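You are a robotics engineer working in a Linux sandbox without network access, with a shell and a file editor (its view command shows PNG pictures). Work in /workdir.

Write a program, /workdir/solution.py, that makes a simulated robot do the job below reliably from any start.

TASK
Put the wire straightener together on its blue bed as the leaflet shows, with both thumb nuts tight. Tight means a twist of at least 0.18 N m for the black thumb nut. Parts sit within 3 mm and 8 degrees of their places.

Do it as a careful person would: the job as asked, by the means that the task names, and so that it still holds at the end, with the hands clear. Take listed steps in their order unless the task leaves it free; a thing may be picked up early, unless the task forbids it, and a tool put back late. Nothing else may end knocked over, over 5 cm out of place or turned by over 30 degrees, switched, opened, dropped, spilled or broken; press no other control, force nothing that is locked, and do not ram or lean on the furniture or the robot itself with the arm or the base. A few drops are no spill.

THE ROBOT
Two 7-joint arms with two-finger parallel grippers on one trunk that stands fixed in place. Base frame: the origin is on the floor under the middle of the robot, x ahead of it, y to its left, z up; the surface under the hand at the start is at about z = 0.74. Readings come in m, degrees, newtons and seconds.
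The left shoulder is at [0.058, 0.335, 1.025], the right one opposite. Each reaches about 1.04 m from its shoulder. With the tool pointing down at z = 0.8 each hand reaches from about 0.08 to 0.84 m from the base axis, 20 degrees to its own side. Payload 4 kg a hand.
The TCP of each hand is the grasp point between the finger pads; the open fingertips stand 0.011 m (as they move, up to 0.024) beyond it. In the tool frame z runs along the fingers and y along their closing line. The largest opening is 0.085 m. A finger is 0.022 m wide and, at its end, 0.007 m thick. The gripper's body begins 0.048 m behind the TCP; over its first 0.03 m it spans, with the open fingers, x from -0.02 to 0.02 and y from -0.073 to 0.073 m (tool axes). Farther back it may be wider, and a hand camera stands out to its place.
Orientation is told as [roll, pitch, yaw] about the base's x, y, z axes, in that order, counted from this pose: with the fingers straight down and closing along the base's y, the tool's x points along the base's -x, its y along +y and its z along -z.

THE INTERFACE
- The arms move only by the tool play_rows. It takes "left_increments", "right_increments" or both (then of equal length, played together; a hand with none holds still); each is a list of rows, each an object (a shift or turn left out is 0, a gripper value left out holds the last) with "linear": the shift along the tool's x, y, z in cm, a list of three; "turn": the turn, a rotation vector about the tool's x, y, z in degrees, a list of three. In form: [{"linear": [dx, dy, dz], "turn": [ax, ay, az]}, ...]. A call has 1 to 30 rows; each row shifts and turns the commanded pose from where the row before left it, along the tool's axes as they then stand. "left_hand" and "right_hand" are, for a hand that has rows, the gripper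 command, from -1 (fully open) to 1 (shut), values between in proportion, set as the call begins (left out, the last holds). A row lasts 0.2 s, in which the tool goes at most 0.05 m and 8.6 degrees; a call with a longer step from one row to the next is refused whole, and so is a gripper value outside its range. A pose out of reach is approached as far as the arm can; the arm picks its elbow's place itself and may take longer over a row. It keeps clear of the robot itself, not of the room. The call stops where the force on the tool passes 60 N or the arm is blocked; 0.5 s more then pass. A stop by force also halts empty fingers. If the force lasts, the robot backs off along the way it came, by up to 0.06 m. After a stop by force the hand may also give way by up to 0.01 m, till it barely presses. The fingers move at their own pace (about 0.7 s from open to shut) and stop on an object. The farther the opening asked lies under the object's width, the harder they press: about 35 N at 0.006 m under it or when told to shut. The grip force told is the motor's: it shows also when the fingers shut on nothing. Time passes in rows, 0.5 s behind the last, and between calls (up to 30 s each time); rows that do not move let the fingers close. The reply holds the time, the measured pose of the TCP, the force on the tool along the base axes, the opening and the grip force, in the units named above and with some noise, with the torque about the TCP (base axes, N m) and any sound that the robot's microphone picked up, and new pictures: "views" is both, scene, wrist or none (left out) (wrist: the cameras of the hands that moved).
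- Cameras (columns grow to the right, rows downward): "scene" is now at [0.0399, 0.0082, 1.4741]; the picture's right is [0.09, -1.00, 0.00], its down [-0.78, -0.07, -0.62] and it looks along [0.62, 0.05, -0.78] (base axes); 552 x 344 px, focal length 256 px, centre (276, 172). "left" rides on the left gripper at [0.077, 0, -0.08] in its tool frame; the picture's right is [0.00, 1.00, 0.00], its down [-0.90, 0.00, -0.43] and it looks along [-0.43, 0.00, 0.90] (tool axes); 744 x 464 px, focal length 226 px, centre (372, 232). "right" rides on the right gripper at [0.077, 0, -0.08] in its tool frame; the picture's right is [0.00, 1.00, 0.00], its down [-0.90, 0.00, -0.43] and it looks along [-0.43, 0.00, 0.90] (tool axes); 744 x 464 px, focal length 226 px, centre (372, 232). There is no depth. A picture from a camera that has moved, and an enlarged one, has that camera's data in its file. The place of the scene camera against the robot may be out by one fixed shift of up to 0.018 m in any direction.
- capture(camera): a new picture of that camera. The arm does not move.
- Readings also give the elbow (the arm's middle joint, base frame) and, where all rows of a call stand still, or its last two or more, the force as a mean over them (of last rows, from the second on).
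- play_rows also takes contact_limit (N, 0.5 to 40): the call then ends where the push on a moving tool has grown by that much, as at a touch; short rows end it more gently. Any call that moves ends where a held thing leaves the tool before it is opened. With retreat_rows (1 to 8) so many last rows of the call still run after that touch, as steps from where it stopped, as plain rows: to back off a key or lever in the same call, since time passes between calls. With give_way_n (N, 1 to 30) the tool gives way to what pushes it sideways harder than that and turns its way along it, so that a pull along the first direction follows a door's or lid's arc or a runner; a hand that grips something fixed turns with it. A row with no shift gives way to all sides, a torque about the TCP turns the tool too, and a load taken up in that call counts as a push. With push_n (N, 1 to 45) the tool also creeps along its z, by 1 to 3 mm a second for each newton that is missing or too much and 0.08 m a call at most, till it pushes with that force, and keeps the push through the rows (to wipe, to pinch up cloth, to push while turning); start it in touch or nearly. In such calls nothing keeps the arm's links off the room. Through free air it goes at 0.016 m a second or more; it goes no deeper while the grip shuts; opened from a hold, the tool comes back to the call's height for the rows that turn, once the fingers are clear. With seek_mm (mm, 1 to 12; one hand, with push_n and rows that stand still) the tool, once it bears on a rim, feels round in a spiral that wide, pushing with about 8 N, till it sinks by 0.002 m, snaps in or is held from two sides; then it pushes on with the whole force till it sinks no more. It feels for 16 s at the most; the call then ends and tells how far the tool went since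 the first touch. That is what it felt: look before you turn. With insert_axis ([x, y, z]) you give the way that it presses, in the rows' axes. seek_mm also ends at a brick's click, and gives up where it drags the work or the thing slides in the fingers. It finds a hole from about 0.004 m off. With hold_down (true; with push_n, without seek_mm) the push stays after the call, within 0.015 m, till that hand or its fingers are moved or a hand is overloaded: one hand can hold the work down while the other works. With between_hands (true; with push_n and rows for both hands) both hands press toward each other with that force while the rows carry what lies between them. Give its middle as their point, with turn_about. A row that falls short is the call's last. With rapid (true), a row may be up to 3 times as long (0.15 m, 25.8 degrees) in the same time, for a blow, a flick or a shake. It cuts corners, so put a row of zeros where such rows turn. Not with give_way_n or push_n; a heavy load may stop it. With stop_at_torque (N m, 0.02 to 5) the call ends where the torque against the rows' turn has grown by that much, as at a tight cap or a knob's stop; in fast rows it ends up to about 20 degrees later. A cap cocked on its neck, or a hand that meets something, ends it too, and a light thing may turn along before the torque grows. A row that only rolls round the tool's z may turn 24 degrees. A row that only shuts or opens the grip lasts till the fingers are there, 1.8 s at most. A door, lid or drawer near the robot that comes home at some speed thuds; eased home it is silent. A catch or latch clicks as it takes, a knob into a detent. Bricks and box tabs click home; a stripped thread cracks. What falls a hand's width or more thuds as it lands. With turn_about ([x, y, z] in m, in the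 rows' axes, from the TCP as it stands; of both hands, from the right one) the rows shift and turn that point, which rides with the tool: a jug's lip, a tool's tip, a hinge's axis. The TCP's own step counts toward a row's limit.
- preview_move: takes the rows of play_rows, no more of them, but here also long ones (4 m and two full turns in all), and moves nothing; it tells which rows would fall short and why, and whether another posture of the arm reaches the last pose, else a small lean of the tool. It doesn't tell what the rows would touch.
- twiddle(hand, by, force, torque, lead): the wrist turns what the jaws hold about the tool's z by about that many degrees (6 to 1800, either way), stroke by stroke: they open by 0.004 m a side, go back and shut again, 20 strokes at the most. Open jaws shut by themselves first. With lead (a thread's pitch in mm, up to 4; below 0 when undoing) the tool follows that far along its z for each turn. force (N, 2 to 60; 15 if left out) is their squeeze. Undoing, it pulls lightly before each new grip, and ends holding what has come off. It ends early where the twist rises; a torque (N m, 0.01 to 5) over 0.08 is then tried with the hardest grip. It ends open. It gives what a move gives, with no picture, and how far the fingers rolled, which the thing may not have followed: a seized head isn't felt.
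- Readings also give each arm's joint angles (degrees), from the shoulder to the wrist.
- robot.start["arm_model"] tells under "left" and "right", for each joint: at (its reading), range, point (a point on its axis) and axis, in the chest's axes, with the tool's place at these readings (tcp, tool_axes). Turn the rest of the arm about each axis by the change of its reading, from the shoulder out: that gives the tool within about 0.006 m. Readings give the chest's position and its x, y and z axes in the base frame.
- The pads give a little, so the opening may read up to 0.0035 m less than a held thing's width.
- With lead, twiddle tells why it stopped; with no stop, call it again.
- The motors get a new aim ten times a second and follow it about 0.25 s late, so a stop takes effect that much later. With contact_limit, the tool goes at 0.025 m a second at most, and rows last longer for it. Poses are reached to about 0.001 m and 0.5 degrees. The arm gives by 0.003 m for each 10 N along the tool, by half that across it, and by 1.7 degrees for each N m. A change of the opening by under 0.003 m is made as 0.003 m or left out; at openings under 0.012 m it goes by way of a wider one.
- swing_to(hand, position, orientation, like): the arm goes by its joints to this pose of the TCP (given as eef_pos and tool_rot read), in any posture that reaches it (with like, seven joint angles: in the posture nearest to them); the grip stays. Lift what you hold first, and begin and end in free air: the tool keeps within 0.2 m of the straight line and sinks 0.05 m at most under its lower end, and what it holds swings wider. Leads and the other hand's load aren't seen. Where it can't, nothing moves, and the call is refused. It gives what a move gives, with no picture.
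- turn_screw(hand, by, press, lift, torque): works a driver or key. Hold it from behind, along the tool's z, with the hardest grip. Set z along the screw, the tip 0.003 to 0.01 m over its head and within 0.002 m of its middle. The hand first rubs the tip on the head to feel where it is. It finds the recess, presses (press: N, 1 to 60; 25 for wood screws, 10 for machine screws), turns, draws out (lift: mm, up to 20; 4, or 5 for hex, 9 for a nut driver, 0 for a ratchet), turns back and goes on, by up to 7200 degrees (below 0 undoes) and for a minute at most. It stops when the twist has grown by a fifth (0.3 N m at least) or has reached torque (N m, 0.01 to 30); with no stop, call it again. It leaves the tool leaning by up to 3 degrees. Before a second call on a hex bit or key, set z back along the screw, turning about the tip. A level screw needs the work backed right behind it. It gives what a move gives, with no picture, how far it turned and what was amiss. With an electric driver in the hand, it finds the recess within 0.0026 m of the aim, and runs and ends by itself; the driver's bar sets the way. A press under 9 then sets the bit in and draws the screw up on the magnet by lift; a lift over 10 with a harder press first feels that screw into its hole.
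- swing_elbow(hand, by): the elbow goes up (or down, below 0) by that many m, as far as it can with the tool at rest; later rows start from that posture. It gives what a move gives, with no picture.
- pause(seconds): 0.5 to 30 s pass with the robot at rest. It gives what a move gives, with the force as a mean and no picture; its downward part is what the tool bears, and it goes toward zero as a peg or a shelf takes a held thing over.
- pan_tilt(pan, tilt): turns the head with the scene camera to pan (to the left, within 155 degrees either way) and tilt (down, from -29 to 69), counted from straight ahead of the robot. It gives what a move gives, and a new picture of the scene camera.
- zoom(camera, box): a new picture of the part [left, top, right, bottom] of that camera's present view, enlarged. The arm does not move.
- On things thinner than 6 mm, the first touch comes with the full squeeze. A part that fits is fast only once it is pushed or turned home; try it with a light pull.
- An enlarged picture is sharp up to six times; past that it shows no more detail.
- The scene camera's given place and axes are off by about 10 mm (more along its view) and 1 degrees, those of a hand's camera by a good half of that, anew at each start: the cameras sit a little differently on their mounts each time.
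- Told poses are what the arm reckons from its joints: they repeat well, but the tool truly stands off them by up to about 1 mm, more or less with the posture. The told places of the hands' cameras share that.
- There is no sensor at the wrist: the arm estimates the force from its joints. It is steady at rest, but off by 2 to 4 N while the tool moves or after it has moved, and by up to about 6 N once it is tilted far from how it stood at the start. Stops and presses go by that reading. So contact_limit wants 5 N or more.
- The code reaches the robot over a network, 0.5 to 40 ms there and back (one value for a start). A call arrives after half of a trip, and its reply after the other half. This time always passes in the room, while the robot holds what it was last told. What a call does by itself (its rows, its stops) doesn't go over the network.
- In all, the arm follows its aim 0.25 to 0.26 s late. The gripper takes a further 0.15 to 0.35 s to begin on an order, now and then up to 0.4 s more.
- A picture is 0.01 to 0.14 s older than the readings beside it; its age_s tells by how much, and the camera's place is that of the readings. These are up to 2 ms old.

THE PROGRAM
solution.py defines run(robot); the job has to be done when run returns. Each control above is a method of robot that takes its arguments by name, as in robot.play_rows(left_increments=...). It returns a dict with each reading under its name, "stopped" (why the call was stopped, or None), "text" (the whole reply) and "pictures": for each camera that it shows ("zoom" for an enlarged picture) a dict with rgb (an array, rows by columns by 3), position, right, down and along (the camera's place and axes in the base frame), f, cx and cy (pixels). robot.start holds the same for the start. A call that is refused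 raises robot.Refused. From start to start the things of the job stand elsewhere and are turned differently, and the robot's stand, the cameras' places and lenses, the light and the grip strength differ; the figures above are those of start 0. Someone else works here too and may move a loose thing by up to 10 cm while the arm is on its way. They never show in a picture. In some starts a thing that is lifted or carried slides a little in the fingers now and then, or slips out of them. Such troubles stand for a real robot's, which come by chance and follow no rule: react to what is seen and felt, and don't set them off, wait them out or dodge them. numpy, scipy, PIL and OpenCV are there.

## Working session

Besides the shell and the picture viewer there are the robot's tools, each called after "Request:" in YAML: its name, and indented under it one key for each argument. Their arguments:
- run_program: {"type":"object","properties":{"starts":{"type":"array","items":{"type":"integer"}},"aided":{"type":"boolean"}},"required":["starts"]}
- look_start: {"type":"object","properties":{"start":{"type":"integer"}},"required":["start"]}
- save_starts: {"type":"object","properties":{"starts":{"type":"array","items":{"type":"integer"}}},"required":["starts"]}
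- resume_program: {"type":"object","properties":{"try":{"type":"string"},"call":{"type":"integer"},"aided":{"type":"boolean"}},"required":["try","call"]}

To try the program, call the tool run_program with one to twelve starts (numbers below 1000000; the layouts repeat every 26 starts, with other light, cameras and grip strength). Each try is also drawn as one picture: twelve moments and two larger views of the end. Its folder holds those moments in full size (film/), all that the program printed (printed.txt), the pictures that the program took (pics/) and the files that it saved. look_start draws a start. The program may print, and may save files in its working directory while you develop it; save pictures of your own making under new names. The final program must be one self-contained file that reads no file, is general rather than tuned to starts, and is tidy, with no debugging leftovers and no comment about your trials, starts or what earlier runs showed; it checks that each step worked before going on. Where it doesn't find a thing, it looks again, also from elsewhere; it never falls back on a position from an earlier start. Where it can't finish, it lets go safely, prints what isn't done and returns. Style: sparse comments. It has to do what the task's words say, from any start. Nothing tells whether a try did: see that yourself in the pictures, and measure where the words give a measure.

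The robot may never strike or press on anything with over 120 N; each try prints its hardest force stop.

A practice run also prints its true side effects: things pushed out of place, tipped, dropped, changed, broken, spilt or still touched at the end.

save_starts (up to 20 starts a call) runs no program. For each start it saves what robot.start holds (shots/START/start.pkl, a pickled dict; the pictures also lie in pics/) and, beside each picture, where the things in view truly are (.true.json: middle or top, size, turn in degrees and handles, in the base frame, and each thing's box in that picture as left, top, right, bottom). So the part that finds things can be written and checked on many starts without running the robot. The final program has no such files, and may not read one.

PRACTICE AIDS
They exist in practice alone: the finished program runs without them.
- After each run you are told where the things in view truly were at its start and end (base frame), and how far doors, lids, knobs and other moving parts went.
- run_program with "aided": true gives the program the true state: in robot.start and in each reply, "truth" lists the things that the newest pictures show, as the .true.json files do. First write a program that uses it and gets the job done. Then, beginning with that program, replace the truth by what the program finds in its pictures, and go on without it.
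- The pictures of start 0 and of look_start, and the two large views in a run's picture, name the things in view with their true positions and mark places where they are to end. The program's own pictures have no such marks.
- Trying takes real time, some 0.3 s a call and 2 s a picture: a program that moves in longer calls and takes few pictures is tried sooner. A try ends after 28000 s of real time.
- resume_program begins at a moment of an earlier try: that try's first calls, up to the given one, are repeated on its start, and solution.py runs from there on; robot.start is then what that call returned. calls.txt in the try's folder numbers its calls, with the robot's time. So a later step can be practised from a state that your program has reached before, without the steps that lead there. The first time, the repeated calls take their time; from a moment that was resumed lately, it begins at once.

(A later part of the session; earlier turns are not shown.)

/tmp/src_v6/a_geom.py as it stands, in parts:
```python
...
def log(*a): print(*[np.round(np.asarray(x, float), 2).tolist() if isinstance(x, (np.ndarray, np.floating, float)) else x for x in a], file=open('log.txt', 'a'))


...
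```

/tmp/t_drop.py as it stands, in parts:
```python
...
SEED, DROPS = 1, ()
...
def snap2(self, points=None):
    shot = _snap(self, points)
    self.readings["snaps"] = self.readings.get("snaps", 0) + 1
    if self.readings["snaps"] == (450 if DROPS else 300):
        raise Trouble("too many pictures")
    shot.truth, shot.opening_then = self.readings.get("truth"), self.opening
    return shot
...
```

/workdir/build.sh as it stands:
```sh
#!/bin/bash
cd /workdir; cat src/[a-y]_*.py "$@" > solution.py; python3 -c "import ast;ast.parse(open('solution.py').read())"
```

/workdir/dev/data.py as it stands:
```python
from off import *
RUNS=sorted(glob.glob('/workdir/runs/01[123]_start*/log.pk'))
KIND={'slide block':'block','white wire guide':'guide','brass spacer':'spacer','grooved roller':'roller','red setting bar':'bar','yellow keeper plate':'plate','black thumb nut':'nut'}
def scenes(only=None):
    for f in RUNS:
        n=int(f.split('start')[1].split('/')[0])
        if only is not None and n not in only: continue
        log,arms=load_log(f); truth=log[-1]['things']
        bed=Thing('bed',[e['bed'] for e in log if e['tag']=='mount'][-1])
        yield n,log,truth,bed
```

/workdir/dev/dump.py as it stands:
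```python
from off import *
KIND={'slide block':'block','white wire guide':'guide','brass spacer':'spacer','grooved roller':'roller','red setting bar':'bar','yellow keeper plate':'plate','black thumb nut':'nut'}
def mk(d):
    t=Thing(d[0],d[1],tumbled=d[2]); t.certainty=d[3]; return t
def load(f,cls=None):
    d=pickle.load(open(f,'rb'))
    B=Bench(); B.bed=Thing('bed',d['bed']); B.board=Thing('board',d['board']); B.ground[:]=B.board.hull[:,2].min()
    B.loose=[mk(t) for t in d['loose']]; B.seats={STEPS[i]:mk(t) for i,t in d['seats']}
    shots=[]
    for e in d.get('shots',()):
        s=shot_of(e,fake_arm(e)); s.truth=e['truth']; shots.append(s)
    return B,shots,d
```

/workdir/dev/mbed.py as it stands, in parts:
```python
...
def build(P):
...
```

View /workdir/runs/030_start14/film.png

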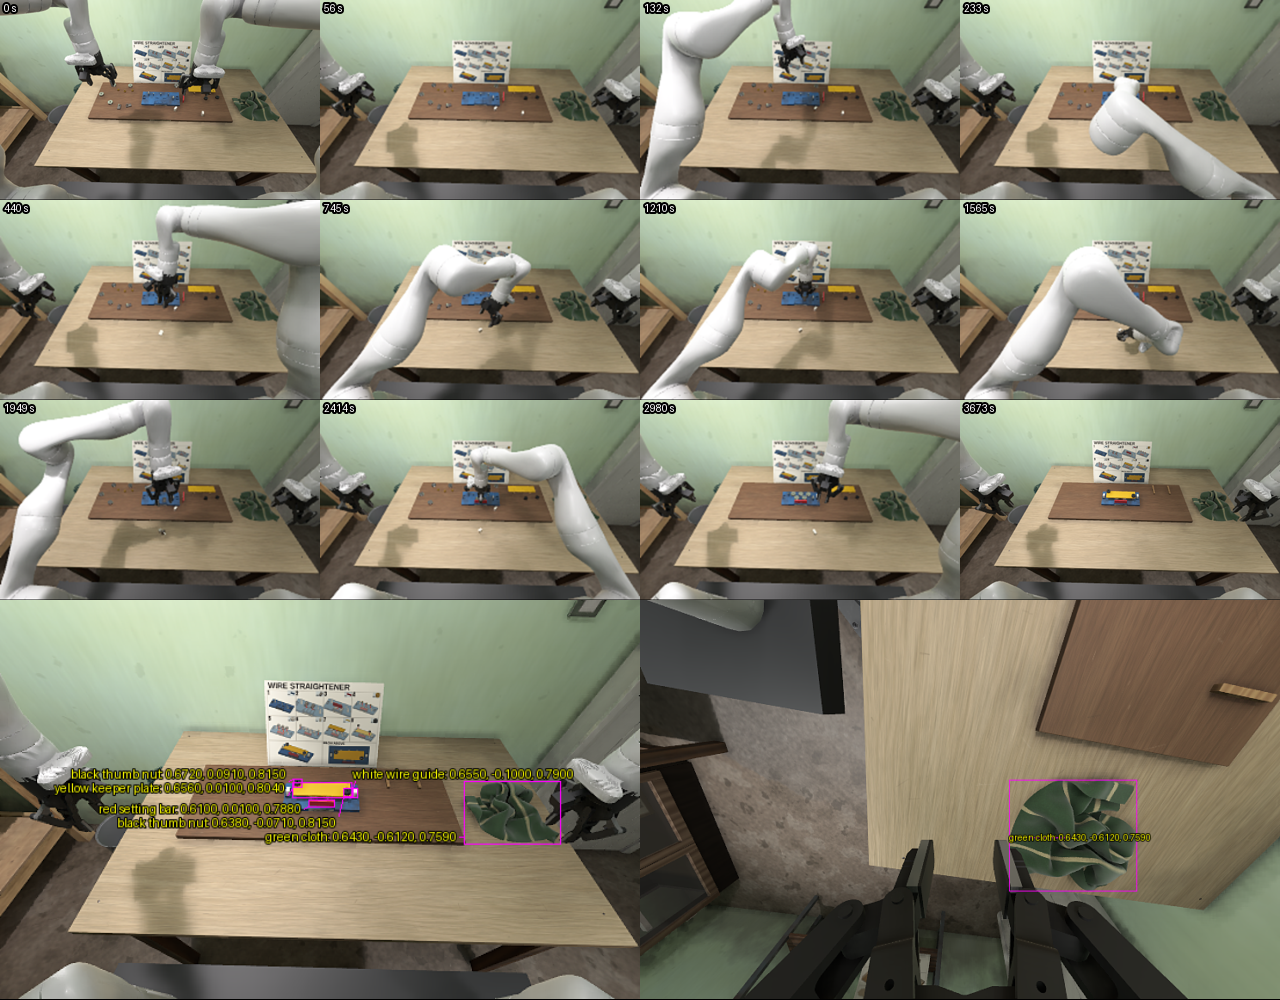

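```bash
cd /workdir; cat runs/030_start14/printed.txt; awk '{printf "%s:%s%s ", $1, int($2), ($4=="play_rows"?"":"-"substr($4,1,4))}' runs/030_start14/calls.txt | tr ' ' '\n' | grep -E "capt|twid|swin" | tr '\n' ' '; ls runs/030_start14/pics/*.png | wc -l; cat dev/mont.py
```

```text
The straightener is assembled and both nuts are tight.
3:5-capt 34:116-capt 47:157-capt 58:177-capt 82:260-swin 91:279-capt 123:443-capt 125:444-capt 145:528-capt 147:529-capt 165:595-capt 179:707-capt 190:774-capt 198:790-capt 204:802-capt 251:1064-capt 254:1069-capt 259:1081-capt 264:1091-capt 274:1119-capt 280:1139-capt 285:1155-capt 292:1175-capt 345:1388-capt 348:1391-capt 359:1467-capt 361:1468-capt 371:1532-capt 373:1534-capt 383:1595-capt 385:1596-capt 395:1648-capt 397:1649-capt 407:1703-capt 409:1705-capt 419:1759-capt 421:1760-capt 431:1817-capt 433:1819-capt 443:1880-capt 446:1888-capt 457:1950-capt 459:1962-swin 463:1969-capt 473:2032-capt 475:2033-capt 485:2089-capt 487:2091-capt 497:2151-capt 499:2152-capt 509:2207-capt 511:2208-capt 529:2261-capt 546:2307-capt 562:2354-capt 738:2692-capt 749:2738-capt 751:2747-swin 753:2750-capt 763:2795-capt 765:2796-capt 775:2842-capt 777:2843-capt 787:2887-capt 789:2888-capt 799:2930-capt 801:2931-capt 818:2980-capt 895:3215-twid 903:3290-twid 911:3333-twid 919:3356-twid 920:3368-twid 950:3493-twid 958:3566-twid 966:3619-twid 967:3631-twid 320
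import sys
from PIL import Image, ImageDraw
def mont(files,out,cols=2,scale=1.0,rot=0):
    ims=[Image.open(f).convert('RGB') for f in files]
    w=int(max(i.width for i in ims)*scale);h=int(max(i.height for i in ims)*scale)
    W=Image.new('RGB',(w*cols,h*((len(ims)+cols-1)//cols)))
    for k,(im,f) in enumerate(zip(ims,files)):
        if rot: im=im.rotate(rot)
        im=im.resize((int(im.width*scale),int(im.height*scale)),Image.LANCZOS)
        ImageDraw.Draw(im).text((3,3),f.split('/')[-1],fill=(255,255,0))
        W.paste(im,(w*(k%cols),h*(k//cols)))
    W.save(out)
if __name__=='__main__':
    mont(sys.argv[5:],sys.argv[1],int(sys.argv[2]),float(sys.argv[3]),int(sys.argv[4]))
```

```bash
cd /workdir/runs/030_start14/pics && ls *.png | tr '\n' ' ' | cut -c1-2500; cd /workdir; python3 dev/mont.py /tmp/m1.png 5 0.42 0 $(ls runs/030_start14/pics/*.png | sed -n '16,50p')
```

```text
000_left.png 000_right.png 000_scene.png 004_right.png 007_zoom.png 010_zoom.png 014_zoom.png 017_zoom.png 020_zoom.png 023_zoom.png 027_zoom.png 030_zoom.png 034_zoom.png 037_zoom.png 041_zoom.png 045_zoom.png 048_left.png 049_zoom.png 050_zoom.png 051_zoom.png 053_zoom.png 054_zoom.png 056_zoom.png 057_zoom.png 059_zoom.png 060_zoom.png 061_zoom.png 063_zoom.png 066_left.png 067_zoom.png 068_zoom.png 069_zoom.png 070_zoom.png 071_zoom.png 073_zoom.png 074_zoom.png 075_zoom.png 079_right.png 080_zoom.png 084_zoom.png 092_zoom.png 1000_zoom.png 1007_zoom.png 1013_zoom.png 1021_zoom.png 1030_zoom.png 1039_zoom.png 103_zoom.png 1042_zoom.png 1045_zoom.png 1048_zoom.png 112_zoom.png 114_zoom.png 118_right.png 119_zoom.png 121_zoom.png 123_zoom.png 127_zoom.png 131_zoom.png 138_zoom.png 143_zoom.png 145_zoom.png 147_zoom.png 150_zoom.png 155_right.png 157_right.png 161_zoom.png 167_zoom.png 171_zoom.png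 173_zoom.png 176_zoom.png 179_right.png 181_right.png 186_zoom.png 192_zoom.png 197_zoom.png 201_right.png 206_zoom.png 208_zoom.png 211_zoom.png 214_zoom.png 218_left.png 219_zoom.png 221_zoom.png 223_zoom.png 225_zoom.png 228_zoom.png 230_left.png 231_zoom.png 232_zoom.png 233_zoom.png 234_zoom.png 239_right.png 240_zoom.png 241_zoom.png 242_zoom.png 245_left.png 246_zoom.png 247_zoom.png 249_zoom.png 251_zoom.png 253_zoom.png 255_zoom.png 257_zoom.png 259_zoom.png 263_zoom.png 266_zoom.png 268_zoom.png 271_zoom.png 273_zoom.png 275_zoom.png 279_zoom.png 284_zoom.png 288_zoom.png 291_zoom.png 294_zoom.png 296_left.png 297_zoom.png 299_left.png 300_zoom.png 304_right.png 305_zoom.png 306_zoom.png 310_left.png 311_zoom.png 312_zoom.png 313_zoom.png 314_zoom.png 315_zoom.png 316_zoom.png 320_right.png 321_zoom.png 326_left.png 332_right.png 333_zoom.png 334_zoom.png 339_left.png 340_zoom.png 341_zoom.png 342_zoom.png 347_zoom.png 354_zoom.png 361_zoom.png 364_zoom.png 371_zoom.png 379_zoom.png 383_zoom.png 385_zoom.png 387_zoom.png 390_zoom.png 395_right.png 396_zoom.png 398_right.png 402_zoom.png 404_zoom.png 406_zoom.png 410_left.png 412_left.png 415_zoom.png 417_zoom.png 419_zoom.png 422_left.png 424_left.png 428_zoom.png 430_zoom.png 432_zoom.png 435_left.png 437_left.png 440_zoom.png 442_zoom.png 444_zoom.png 448_left.png 450_left.png 453_zoom.png 455_zoom.png 457_zoom.png 460_left.png 462_left.png 465_zoom.png 467_zoom.png 470_zoom.png 473_left.png 475_left.png 478_zoom.png 480_zoom.png 482_zoom.png 485_left.png 487_left.png 491_zoom.png 493_zoom.png 495_z
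```

View /tmp/m1.png

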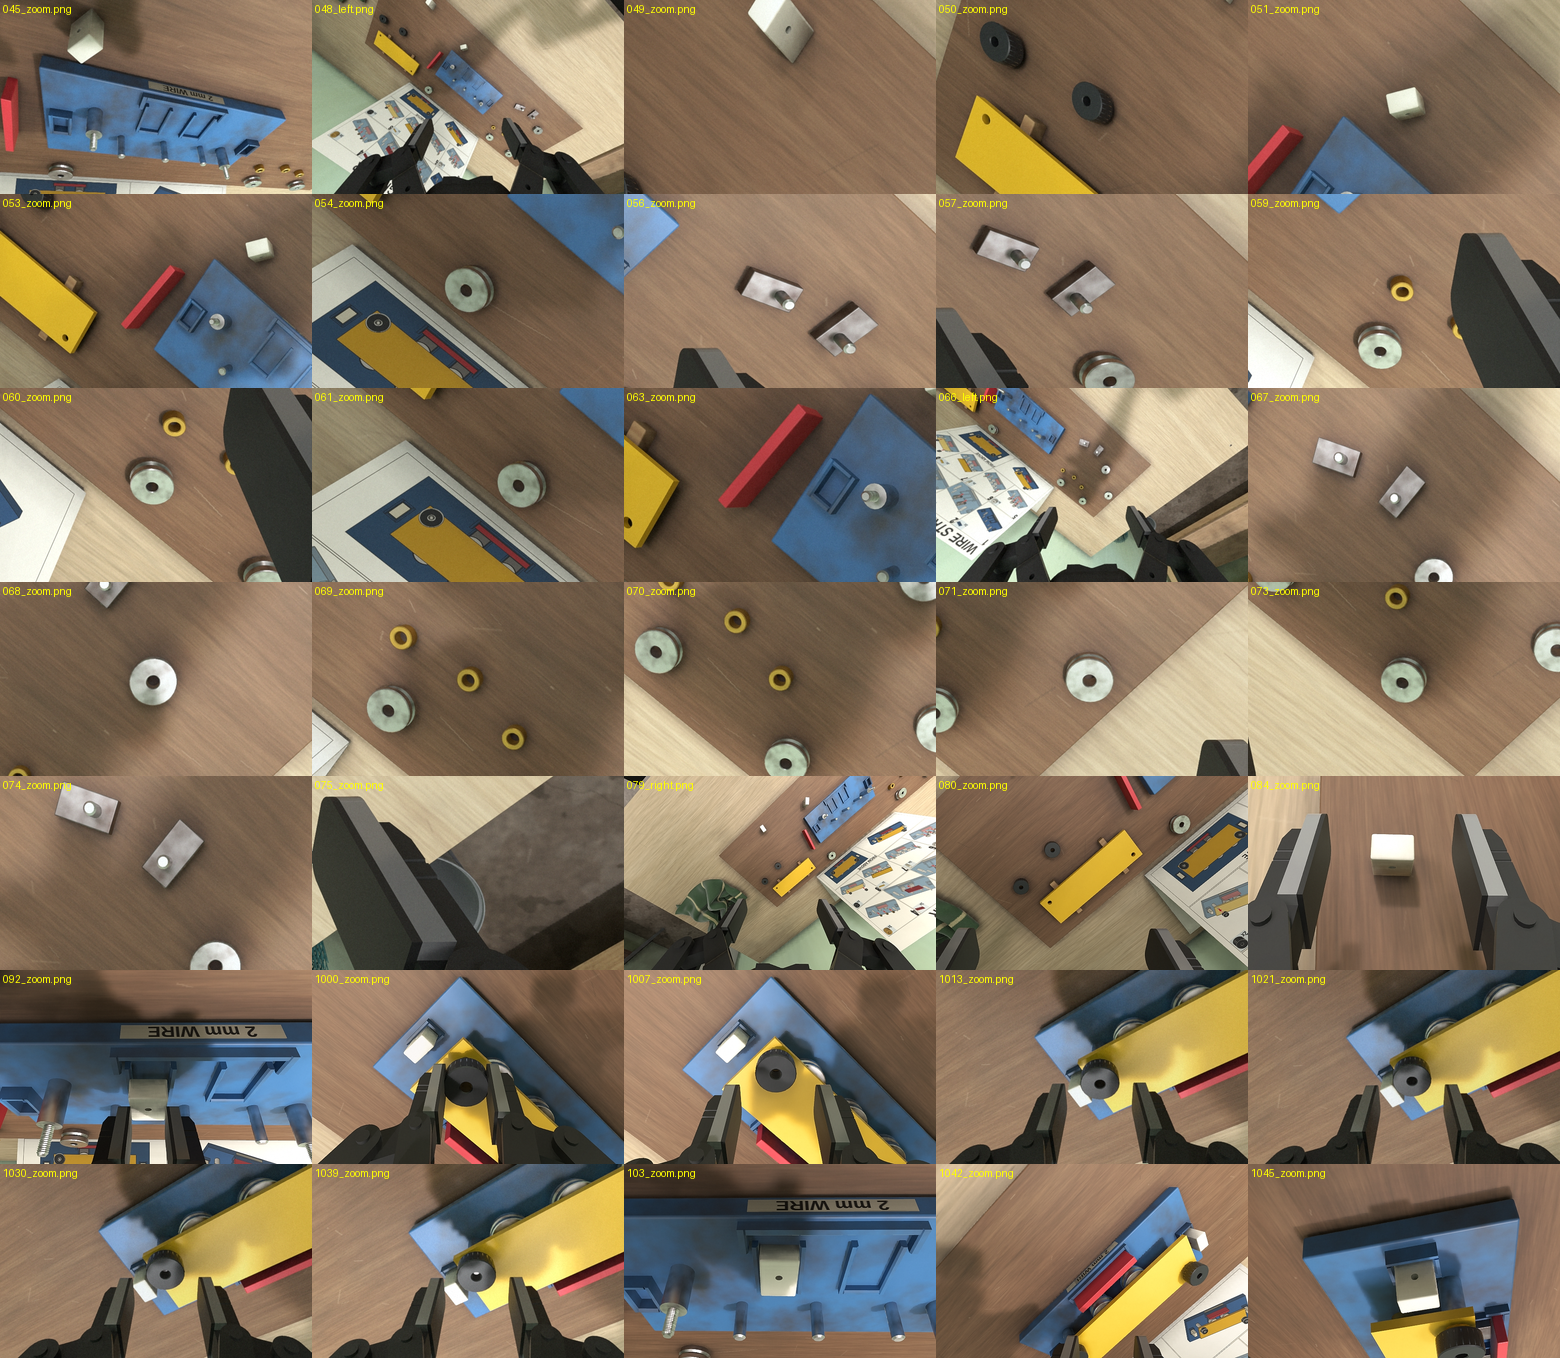

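```bash
cd /workdir; F=$(ls runs/030_start14/pics/*.png | awk -F/ '{split($NF,a,"_"); print a[1]+0, $0}' | sort -n | awk '$1>103 && $1<400{print $2}' ); python3 dev/mont.py /tmp/m1.png 8 0.27 0 $(echo "$F" | head -96); cat dev/off.py | head -60
```

```text
"""offline access to the program's code and to logged shots"""
import pickle,glob,sys,os,types,numpy as np
src=''.join(open(f).read() for f in sorted(glob.glob('/workdir/src/[a-y]_*.py')))
open('/tmp/sol_%d.py'%os.getpid(),'w').write(src)
exec(compile(src,'/tmp/sol_%d.py'%os.getpid(),'exec'))
def fake_arm(m):
    return types.SimpleNamespace(name=m['hand'],mount=m['mount'],bracket=m['bracket'],opening=85)
def shot_of(e,arm):
    arm.opening=e['opening']; T=e['told']
    return Shot(dict(rgb=e['rgb'],right=T[:3,0],down=T[:3,1],along=T[:3,2],position=T[:3,3],f=e['f'],cx=e['principal'][0]+.5,cy=e['principal'][1]+.5),arm)
def load_log(f,arms=None):
    log=pickle.load(open(f,'rb'))
    arms=arms or {e['hand']:fake_arm(e) for e in log if e['tag']=='mount'}
    for e in log:
        if 'rgb' in e: e['shot']=shot_of(e,arms[e['hand']])
    return log,arms
def draw(shot,things,others=(),color=(0,255,0),img=None):
    img=shot.rgb.copy() if img is None else img
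    for t in things:
        for u,v in shot.outline(t,others)[1]: cv2.circle(img,(int(round(u*4)),int(round(v*4))),4,color,-1,cv2.LINE_AA,2)
    return img
def sheet(ims,out='/tmp/m.png',cols=4,size=(372,232)):
    W=np.zeros((size[1]*((len(ims)+cols-1)//cols),size[0]*cols,3),np.uint8)
    for k,im in enumerate(ims):
        lab=None
        if isinstance(im,tuple): im,lab=im
        im=cv2.resize(im,size,interpolation=cv2.INTER_AREA)
        if im.ndim==2: im=np.dstack([im]*3)
        if lab: cv2.putText(im,lab,(3,12),0,0.42,(255,255,0),1,cv2.LINE_AA)
        W[k//cols*size[1]:][:size[1],k%cols*size[0]:][:,:size[0]]=im
    cv2.imwrite(out,W[...,::-1])
```

View /tmp/m1.png

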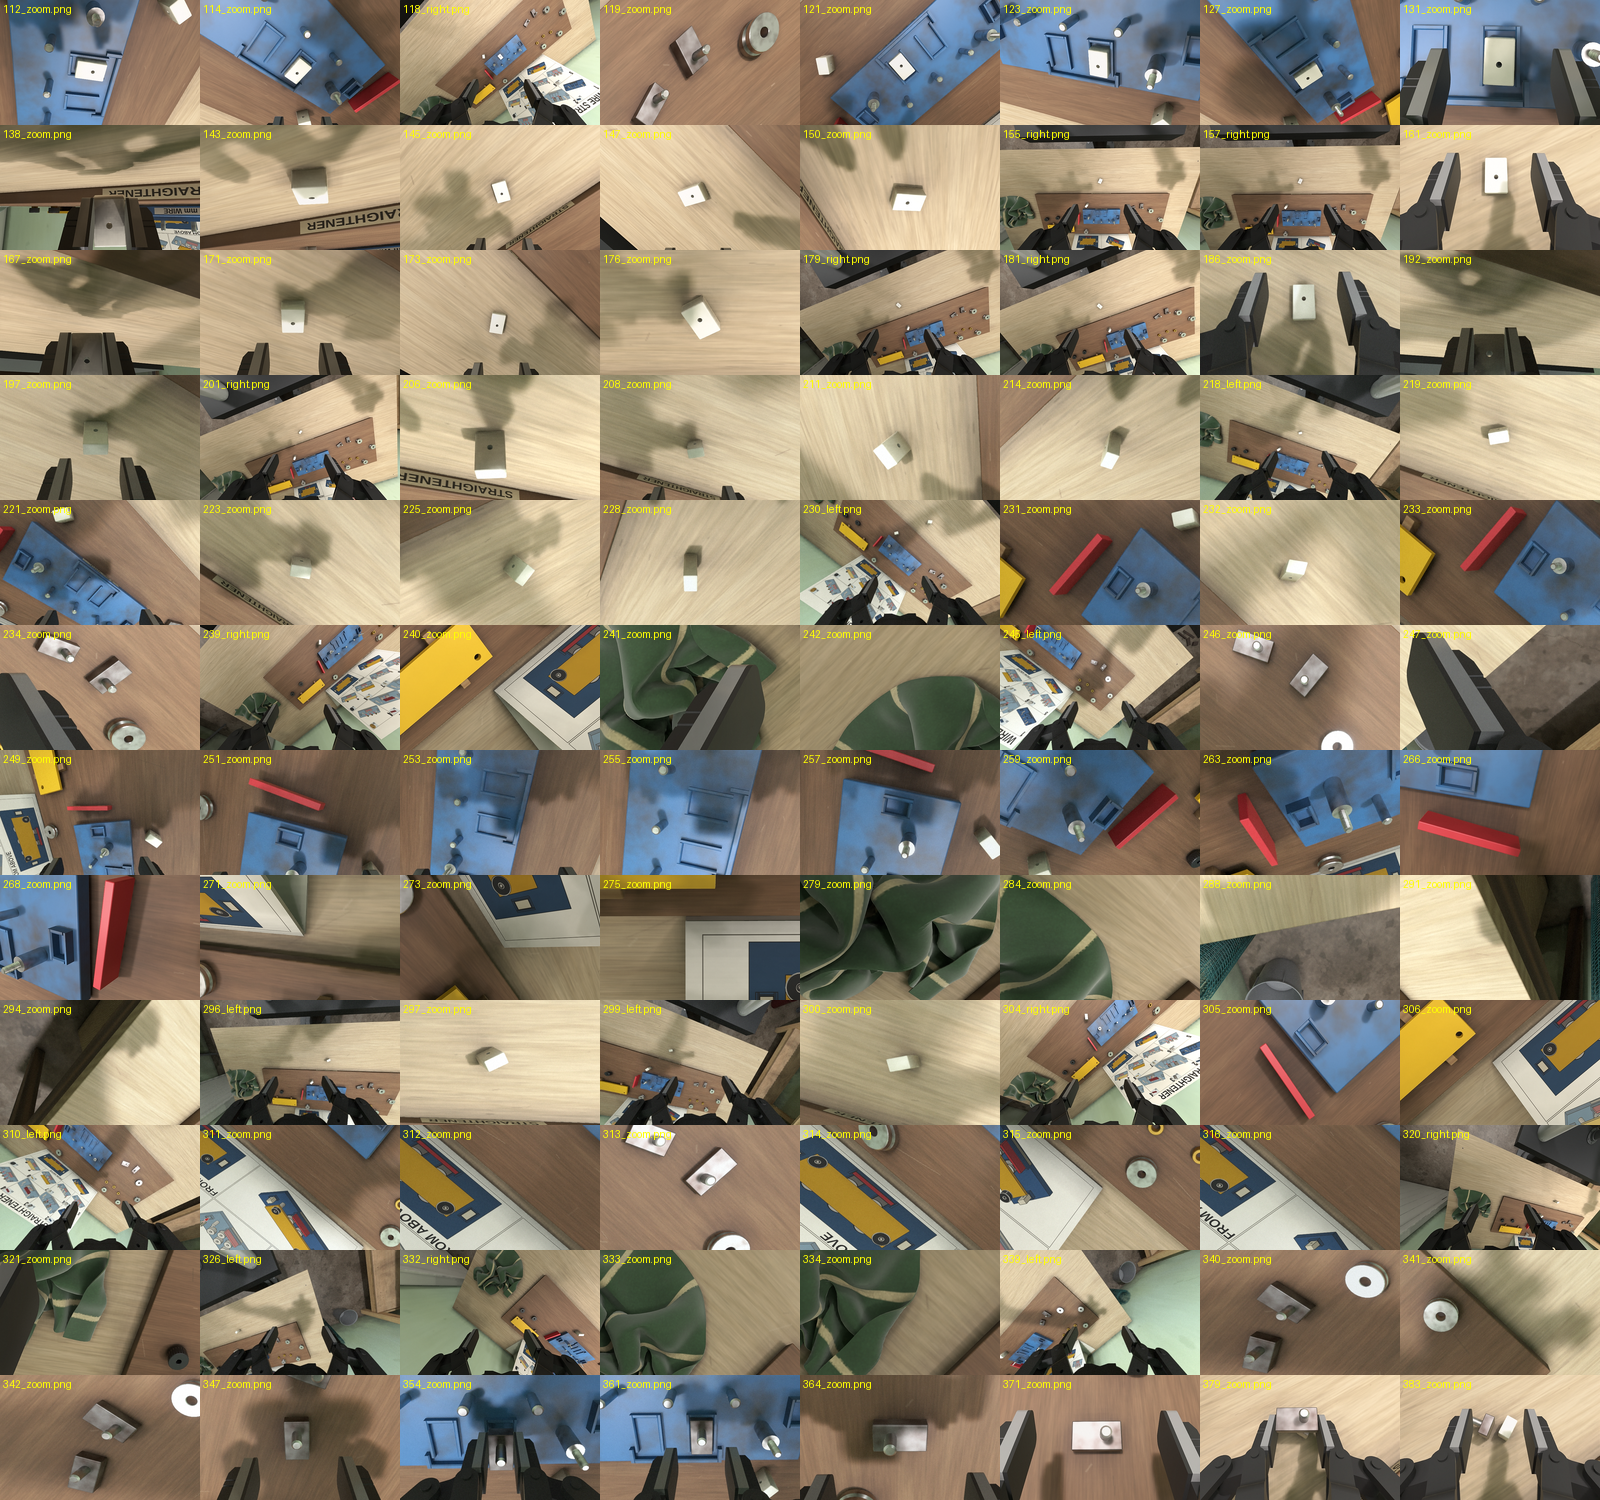

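```bash
cd /workdir; cat dropbuild.sh; sed -i 's/(450 if DROPS else 300)/@LIMIT@/' dev/t_drop.py; cat > dropbuild.sh <<'E'
#!/bin/bash
cd /workdir; sed "s/@SEED@/$1/; s/@DROPS@/$2/; s/@LIMIT@/${3:-300}/" dev/t_drop.py > /tmp/t_drop.py; ./build.sh /tmp/t_drop.py
E
./dropbuild.sh 1 "()" 85; nproc; uptime
```

```text
#!/bin/bash
cd /workdir; sed "s/@SEED@/$1/; s/@DROPS@/$2/" dev/t_drop.py > /tmp/t_drop.py; ./build.sh /tmp/t_drop.py
2
 15:38:47 up 12:26,  0 users,  load average: 0.11, 0.05, 0.15
```

Request:
run_program:
  starts: [14]
  aided: true

```text
start 14: the program ran to its end; ended at 918 s after 242 calls; force stops 0; side effects: none; picture: runs/031_start14/film.png
truly, at the start (base frame, m): slide block middle [0.592, 0.218, 0.771], turned 21.0 degrees; white wire guide middle [0.535, -0.248, 0.773], turned -97.0 degrees; slide block middle [0.579, 0.275, 0.771], turned -90.0 degrees; white wire guide middle [0.566, -0.084, 0.773], turned 51.0 degrees; brass spacer middle [0.728, 0.212, 0.763], turned 157.0 degrees; brass spacer middle [0.732, 0.314, 0.763], turned 50.0 degrees; brass spacer middle [0.72, 0.265, 0.763], turned -124.0 degrees; grooved roller middle [0.786, -0.103, 0.765], turned 156.0 degrees; grooved roller middle [0.683, 0.419, 0.765], turned 22.0 degrees; grooved roller middle [0.778, 0.357, 0.765], turned -57.0 degrees; grooved roller middle [0.775, 0.235, 0.765], turned -90.0 degrees; grooved roller middle [0.612, 0.34, 0.765], turned -165.0 degrees; red setting bar middle [0.67, -0.144, 0.771], turned 173.0 degrees; yellow keeper plate middle [0.75, -0.28, 0.773], turned -90.0 degrees; black thumb nut middle [0.667, -0.296, 0.766], turned 122.0 degrees; black thumb nut middle [0.679, -0.377, 0.766], turned -17.0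 degrees
truly, at the end (base frame, m): slide block middle [0.592, 0.217, 0.771], turned 21.0 degrees; white wire guide middle [0.635, -0.014, 0.781], turned 21.0 degrees; slide block middle [0.579, 0.275, 0.771], turned -90.0 degrees; white wire guide middle [0.566, -0.084, 0.773], turned 51.0 degrees; brass spacer middle [0.728, 0.212, 0.763], turned 157.0 degrees; brass spacer middle [0.732, 0.314, 0.763], turned 50.0 degrees; brass spacer middle [0.72, 0.265, 0.763], turned -124.0 degrees; grooved roller middle [0.786, -0.103, 0.765], turned 156.0 degrees; grooved roller middle [0.683, 0.419, 0.765], turned 22.0 degrees; grooved roller middle [0.778, 0.357, 0.765], turned -57.0 degrees; grooved roller middle [0.775, 0.235, 0.765], turned -90.0 degrees; grooved roller middle [0.612, 0.34, 0.765], turned -165.0 degrees; red setting bar middle [0.67, -0.144, 0.771], turned 173.0 degrees; yellow keeper plate middle [0.75, -0.28, 0.773], turned -90.0 degrees; black thumb nut middle [0.667, -0.296, 0.766], turned 122.0 degrees; black thumb nut middle [0.679, -0.377, 0.766], turned -17.0 degrees
Stopped: too many pictures
```

```bash
cd /workdir; cut -c1-150 runs/031_start14/log.txt | grep -v "  bed" | head -130; cat dev/e4.py; cat dev/e12.py; ls dev
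```

```text
cal right [654.94, 9.69, 775.15] [-0.38, -6.16, 0.72]
cal left [654.78, 10.87, 774.59] [0.79, -2.46, -2.23]
  dump 1 spots
  spot [535.0, -252.0, 764.0] block 0.71 0.0
  spot [666.0, -298.0, 764.0] nut 0.72 0.38
  spot [565.0, -87.0, 764.0] guide 0.61 -0.04
  spot [668.0, -145.0, 764.0] bar 0.89 1.0
  spot [787.0, -103.0, 764.0] roller 0.64 1.0
  spot [591.0, 219.0, 764.0] block 0.73 0.72
  spot [577.0, 278.0, 764.0] guide 0.41 0.06
  spot [727.0, 213.0, 764.0] spacer 0.69 1.0
  spot [776.0, 238.0, 764.0] roller 0.61 1.0
  spot [649.0, -128.0, 764.0] nut 0.13 0.0
  spot [826.0, -142.0, 746.0] guide 0.27 0.13
  dump 2 spots
  spot [577.0, 275.0, 764.0] guide 0.5 0.01
  spot [611.0, 341.0, 764.0] roller 0.5 1.0
  spot [719.0, 265.0, 764.0] spacer 0.65 1.0
  spot [731.0, 314.0, 764.0] spacer 0.68 1.0
  spot [683.0, 421.0, 764.0] roller 0.65 1.0
  spot [778.0, 357.0, 764.0] roller 0.67 1.0
  spot [594.0, 277.0, 764.0] nut 0.14 0.24
  spot [647.0, 638.0, 746.0] nut 0.19 0.2
  dump 3 spots
  spot [754.0, -279.0, 764.0] plate 0.96 1.0
  spot [680.0, -379.0, 764.0] nut 0.77 0.56
survey 195.2 []
block (-22.6, -25, 0) t 195.2 at [534.0, -250.0, 775.0] right cost 6.83 True lean 60.0 30.0
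refit block 0.33 0.15
  shift [0.15, -7.19, 0.0] 0.49 gap 6.0
  shut [1.06, -0.2, -0.21] 19.9 20 [-1.5, 1.1, 0.5] 31.5
  dump 4 hand
  SLID? 0.51 0.63 0.53
  in hand 0.51 [-0.53, -0.72, 0.02] [0.44, 2.74, -0.04]
  short [1.4, -0.48, 2.84] [-0.7, 0.4, 7.3] gap 6.0 None
  SEEK [2.3, -0.38, 1.94] [-1.5, 6.0, 7.3] None
  seated block 0.43 0.0 [1.97, -0.69, 0.34] [0.44, -0.91, -0.03]
  UNTANGLE right [27.6, 52.8, 110.5, 104.6, -48.4, 96.6, -173.5]
  -> [-28.9, 12.0, -1.7, 103.0, 0.2, 65.2, 127.1]
  seated block 0.45 0.0 [0.2, -1.13, 0.19] [-1.38, -0.05, 0.03]
  seated block 0.48 0.0 [4.65, 1.23, -0.08] [1.61, -0.76, -0.66]
  dump 5 spots
  spot [645.0, -129.0, 764.0] block 0.1 0.09
  spot [724.0, -280.0, 764.0] block 0.24 0.22
  dump 6 spots
  dump 7 study
  study 2 [635.0, -16.0, 782.0] block 0.25 block 0.38 8.13
  dump 8 study
  study 3 [637.0, -17.0, 792.0] block 0.23 block 0.36 3.16
  REVIEW []
block (-22.6, -25, 0) t 327.4 at [637.0, -16.0, 790.0] right cost 1.62 True lean 3.0 0.0
refit block 0.42 0.12
  shift [-6.74, 0.38, 1.95] 2.6 gap 6.0
  shut [0.23, -0.45, -0.12] 0.0 20 [-1.0, 0.5, 0.9] 23.8
  MISSED [0.23, -0.45, -0.12] None
  dump 9 spots
  dump 10 study
  study 2 [634.0, -16.0, 782.0] block 0.31 block 0.49 173.39
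  dump 11 study
  study 3 [631.0, -16.0, 772.0] block 0.25 block 0.4 1.04
block (-22.6, -25, 0) t 404.6 at [632.0, -16.0, 789.0] left cost 1.67 True lean 1.0 0.0
refit block 0.47 0.09
  shift [1.36, 0.75, 1.7] 4.41 gap 6.0
  shut [0.24, 0.29, 0.08] 0.0 20 [0.0, 1.5, 2.4] 23.7
  MISSED [0.24, 0.29, 0.08] None
  dump 12 spots
  dump 13 study
  study 2 [634.0, -15.0, 782.0] block 0.26 block 0.46 5.56
  dump 14 study
  study 3 [636.0, -15.0, 790.0] block 0.25 block 0.35 2.21
block (-22.6, -25, 0) t 475.4 at [637.0, -15.0, 790.0] right cost 2.24 True lean 2.0 0.0
refit block 0.39 0.01
  shift [-3.78, -0.8, 2.53] 179.85 gap 6.0
block (-22.6, -25, 0) t 487.4 at [632.0, -16.0, 792.0] left cost 2.14 True lean 0.0 0.0
refit block 0.4 0.0
  shift [0.65, 0.7, 1.0] 1.21 gap 6.0
  shut [0.38, 0.34, 0.04] 0.0 20 [1.0, 0.2, -0.8] 23.6
  MISSED [0.38, 0.34, 0.04] None
  dump 15 spots
  dump 16 study
  study 2 [635.0, -16.0, 782.0] block 0.35 block 0.43 3.34
  dump 17 study
  study 3 [637.0, -15.0, 788.0] block 0.29 block 0.39 0.58
block (-22.6, -25, 0) t 570.1 at [637.0, -16.0, 789.0] right cost 1.67 True lean 0.0 0.0
refit block 0.41 0.09
  shift [-21.94, -0.4, 2.03] 179.55 gap 6.0
block (-22.6, -25, 0) t 576.9 at [633.0, -16.0, 791.0] left cost 2.0 True lean 1.0 0.0
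refit block 0.42 0.09
  shift [0.83, 0.91, 1.63] 3.3 gap 6.0
  shut [-0.51, -0.19, 0.1] 0.0 20 [2.8, 1.0, -1.0] 26.1
  MISSED [-0.51, -0.19, 0.1] None
  dump 18 spots
  dump 19 study
  study 2 [635.0, -16.0, 782.0] block 0.25 block 0.39 1.99
  dump 20 study
  study 3 [637.0, -15.0, 789.0] block 0.26 block 0.42 0.98
block (-22.6, -25, 0) t 658.1 at [637.0, -15.0, 790.0] left cost 2.73 True lean 0.0 0.0
refit block 0.39 0.01
  shift [-3.49, -0.21, 2.62] 1.26 gap 6.0
  shut [-0.11, -0.45, 0.33] 0.0 20 [2.2, -0.8, -0.3] 25.9
  MISSED [-0.11, -0.45, 0.33] None
  dump 21 spots
  dump 22 study
  study 2 [635.0, -16.0, 782.0] block 0.32 block 0.41 2.91
  dump 23 study
  study 3 [637.0, -15.0, 788.0] block 0.27 block 0.39 0.87
block (-22.6, -25, 0) t 730.1 at [637.0, -16.0, 789.0] left cost 3.89 True lean 0.0 0.0
refit block 0.53 0.14
  shift [-0.15, 0.59, 2.71] 2.01 gap 6.0
  shut [0.15, -0.27, -0.63] 0.0 20 [1.9, 0.2, 1.6] 22.4
  MISSED [0.15, -0.27, -0.63] None
  dump 24 spots
  dump 25 study
  study 2 [634.0, -14.0, 782.0] block 0.29 block 0.5 169.34
  dump 26 study
  study 3 [634.0, -15.0, 772.0] block 0.27 block 0.4 173.39
block (-22.6, -25, 0) t 805.9 at [636.0, -16.0, 772.0] right cost 22.77 False lean 32.0 51.0
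refit block 0.69 0.0
  shift [1.49, -1.12, 4.11] 3.91 gap 6.0
  shut [-0.02, -0.42, -0.42] 0.0 20 [-0.9, 0.7, 1.5] 23.4
  MISSED [-0.02, -0.42, -0.42] None
  dump 27 spots
  dump 28 study
  study 2 [635.0, -16.0, 782.0] block 0.27 block 0.41 3.92
  dump 29 study
  study 3 [637.0, -15.0, 790.0] block 0.23 block 0.37 1.09
block (-22.6, -25, 0) t 908.9 at [638.0, -15.0, 789.0] right cost 2.68 True lean 1.0 0.0
END 917.7 85 pending 16
from data import *
import time
only=tuple(map(int,sys.argv[1:])) or None
ims=[]
for n,log,truth,bed in scenes(only):
    W=[e['shot'] for e in log if e['tag']=='wide']; Z=[e['shot'] for e in log if e['tag']=='zoom']
    B=Bench(); B.bed=bed; B.board=Thing('board',shifted(bed.at,-EZ*.0175)); refine(B.board,W,(30,30,0.05,0.02,0.02,2),reaches=(15,8,4,2,1))
    B.ground=map_ground(W,B.board); truth=[t for t in truth if t['name'] in KIND]
    C=np.array([t['centre'] for t in truth]); t0=time.time(); rep=[]; good=[]
    for w in W:
        im=w.rgb.copy(); im[B.unexplained(w)]//=2
        for spot,_ in B.spots(w):
            if np.linalg.norm((spot-w.eye)[:2])>0.36: continue
            cv2.circle(im,tuple(int(v) for v in w.project(spot)),9,(255,0,255),1)
            zs=[z for z in Z if np.allclose(z.told,w.told,atol=2e-3) and z.frames(spot+0.025*np.array([[1,1,0],[-1,-1,0],[1,-1,0],[-1,1,0]])).all()]
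            k=np.linalg.norm(C-spot,axis=1).argmin() if len(C) else None
            near=k is not None and np.linalg.norm(C[k]-spot)<0.025
            if not zs:
                if not near: rep.append(f'?{spot[:2].round(2)}')
                continue
            if any(np.linalg.norm(t.centre-spot)<0.015 for t in B.loose): continue
            m,th=B.recognise(zs[:1],spot,B.lacking())
            ok=near and th is not None and KIND[truth[k]['name']]==th.kind and np.linalg.norm(C[k]-th.centre)<0.004 and abs(angle(th.at[:3,2],EZ)/DEG-truth[k]['tilt'])%(180 if th.kind in('spacer','roller','bar') else 360)<5
            if ok: good.append((th.kind,round(m,2))); B.loose.append(th)
            else: rep.append(f"\n   {'WRONG' if near else 'false'} {spot[:2].round(3)}  {th and th.kind} m{m:.2f} " + (f"true {truth[k]['name']} {truth[k]['tilt']} err {th and ((th.centre-C[k])*1000).round(0)}" if near else ''))
        ims.append(im)
    print(n,len(good),'of',len(C),round(time.time()-t0),'s low:',[(k,float(m)) for k,m in good if m<.45],*rep)
sheet(ims[:6],cols=2,size=(744,464))
"""regression over study dumps with truth"""
from dump import *
import time
cv2.setNumThreads(1)
fs=sorted(sum((glob.glob(f'/workdir/runs/{p}/d*_study.pk') for p in sys.argv[2:]),[]))[int(sys.argv[1][0])::int(sys.argv[1][2])]
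for f in fs:
    B,shots,d=load(f)
    T=[t for s in shots for t in s.truth if t['name'] in KIND and KIND[t['name']] in d['kinds']]
    T=[t for t in T if np.linalg.norm(np.array(t['centre'])-d['spot'])<(.06 if 'plate' in t['name'] else .03) and not any(np.linalg.norm(x.centre-t['centre'])<.004 for x in B.things)]
    if not T and int(f.split('/d')[-1][:3])%15: continue
    if T and "plate" in T[0]["name"] and int(f.split("/d")[-1][:3])%4: continue
    t0=time.time(); spot=d['spot']
    spot=B.ranged(spot,shots[:2])
    if len(shots)>2:
        m,t=best_of([B.recognise(shots[:2],spot,d['kinds'],tb) for tb in (False,True)])
        if t: spot=t.centre
    r=[B.recognise(shots,spot,d['kinds'],tb) for tb in (False,True)]
    m,t=best_of([(1.05*r[0][0],r[0][1]),r[1]])
    s=f"{f[14:-9]} n{len(shots)} {r[0][0]:.2f} {r[1][0]:.2f} {t and t.kind} {time.time()-t0:.0f}s"
    if T and t:
        x=min(T,key=lambda x:np.linalg.norm(t.centre-x['centre'])); tilt=angle(t.at[:3,2],EZ)/DEG; tt=x['tilt']
        if t.kind in FLIPPABLE+('guide',): tilt,tt=min(tilt,180-tilt),min(tt,180-tt)
        e=np.linalg.norm(t.centre-x['centre'])/MM
        s+=f" {'ok' if e<3.2 and abs(tilt-tt)<8 else 'BAD'} e{e:.1f} tilt {tilt:.0f}/{tt} spot {np.linalg.norm(spot-x['centre'])/MM:.0f}"
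    else: s+=' none-true' if not T else ' NOTHING'
    print(s,flush=True)
ba.py
ba5.npy
base0.py
bed.pk
chroma.py
data.py
dump.py
e1.py
e10.py
e11.py
e12.py
e2.py
e3.py
e4.py
e5.py
e6.py
e7.py
e8.py
e9.py
fitlib.py
lg.sh
mL.npy
mbed.py
mgrip.py
mont.py
mparts.py
off.py
ortho.py
t_data.py
t_drop.py
t_elbow.py
t_look.py
t_mech.py
t_resume.py
t_seek.py
t_servo.py
t_survey.py
t_torque.py
t_torque2.py
util.py
xsec.py
```

```bash
cd /workdir; F=$(ls runs/030_start14/pics/*.png | awk -F/ '{split($NF,a,"_"); print a[1]+0, $0}' | sort -n | awk '$1>=361 && $1<900{print $2}' ); echo "$F" | wc -l; python3 dev/mont.py /tmp/m1.png 8 0.27 0 $(echo "$F" | sed -n '1,32p;58,90p;108,138p'); python3 - <<'E'
import glob,re,collections,numpy as np
R=collections.defaultdict(list);S=collections.defaultdict(list)
for f in sorted(glob.glob('runs/02[1-9]_*/log.txt')):
    for l in open(f):
        w=l.split()
        if l.startswith('refit'): R[w[1]].append((float(w[2]),float(w[3])))
        if l.startswith('  seated') : S[w[1]].append((float(w[2]),float(w[3])))
for k,v in R.items():
    v=np.array(v); print('refit',k,len(v),np.percentile(v[:,0],[0,5,10,25,50,75]).round(2),'cert',np.percentile(v[:,1],[0,5,10,25,50,75]).round(2))
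for k,v in S.items():
    v=np.array(v); print('seated',k,len(v),np.percentile(v[:,0],[0,5,10,25,50,75]).round(2),'cert',np.percentile(v[v[:,0]>.55,1],[0,5,10,25,50,75]).round(2))
E
```

```text
156
refit block 59 [0.22 0.47 0.6  0.72 0.77 0.8 ] cert [0.1  0.27 0.74 1.25 1.32 1.55]
refit bar 37 [0.22 0.55 0.69 0.75 0.8  0.83] cert [2. 2. 2. 2. 3. 8.]
refit spacer 60 [0.38 0.64 0.67 0.75 0.81 0.84] cert [2. 2. 2. 2. 2. 2.]
refit roller 95 [0.   0.4  0.58 0.75 0.78 0.8 ] cert [2. 2. 2. 2. 2. 2.]
refit guide 71 [0.17 0.4  0.52 0.57 0.62 0.66] cert [0.08 0.29 0.38 0.47 0.58 1.04]
refit plate 25 [0.39 0.82 0.84 0.88 0.9  0.94] cert [2. 2. 2. 2. 2. 2.]
refit nut 50 [0.   0.03 0.35 0.63 0.78 0.83] cert [0.07 0.31 0.52 0.74 1.   1.38]
seated block 52 [0.37 0.43 0.45 0.8  0.86 0.89] cert [0.05 0.59 0.62 0.65 0.69 0.71]
seated bar 52 [0.62 0.71 0.73 0.77 0.84 0.9 ] cert [1. 1. 1. 1. 1. 1.]
seated spacer 48 [0.71 0.74 0.77 0.84 0.89 0.91] cert [1. 1. 1. 1. 1. 1.]
seated roller 203 [0.14 0.6  0.63 0.66 0.73 0.79] cert [0. 1. 1. 1. 1. 1.]
seated guide 131 [0.22 0.48 0.7  0.76 0.82 0.85] cert [-0.22  0.    0.    0.    0.47  0.54]
seated plate 12 [0.7  0.71 0.73 0.85 0.9  0.93] cert [1. 1. 1. 1. 1. 1.]
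seated nut 29 [0.21 0.22 0.25 0.77 0.81 0.85] cert [0.   0.02 0.19 0.34 0.42 0.54]
```

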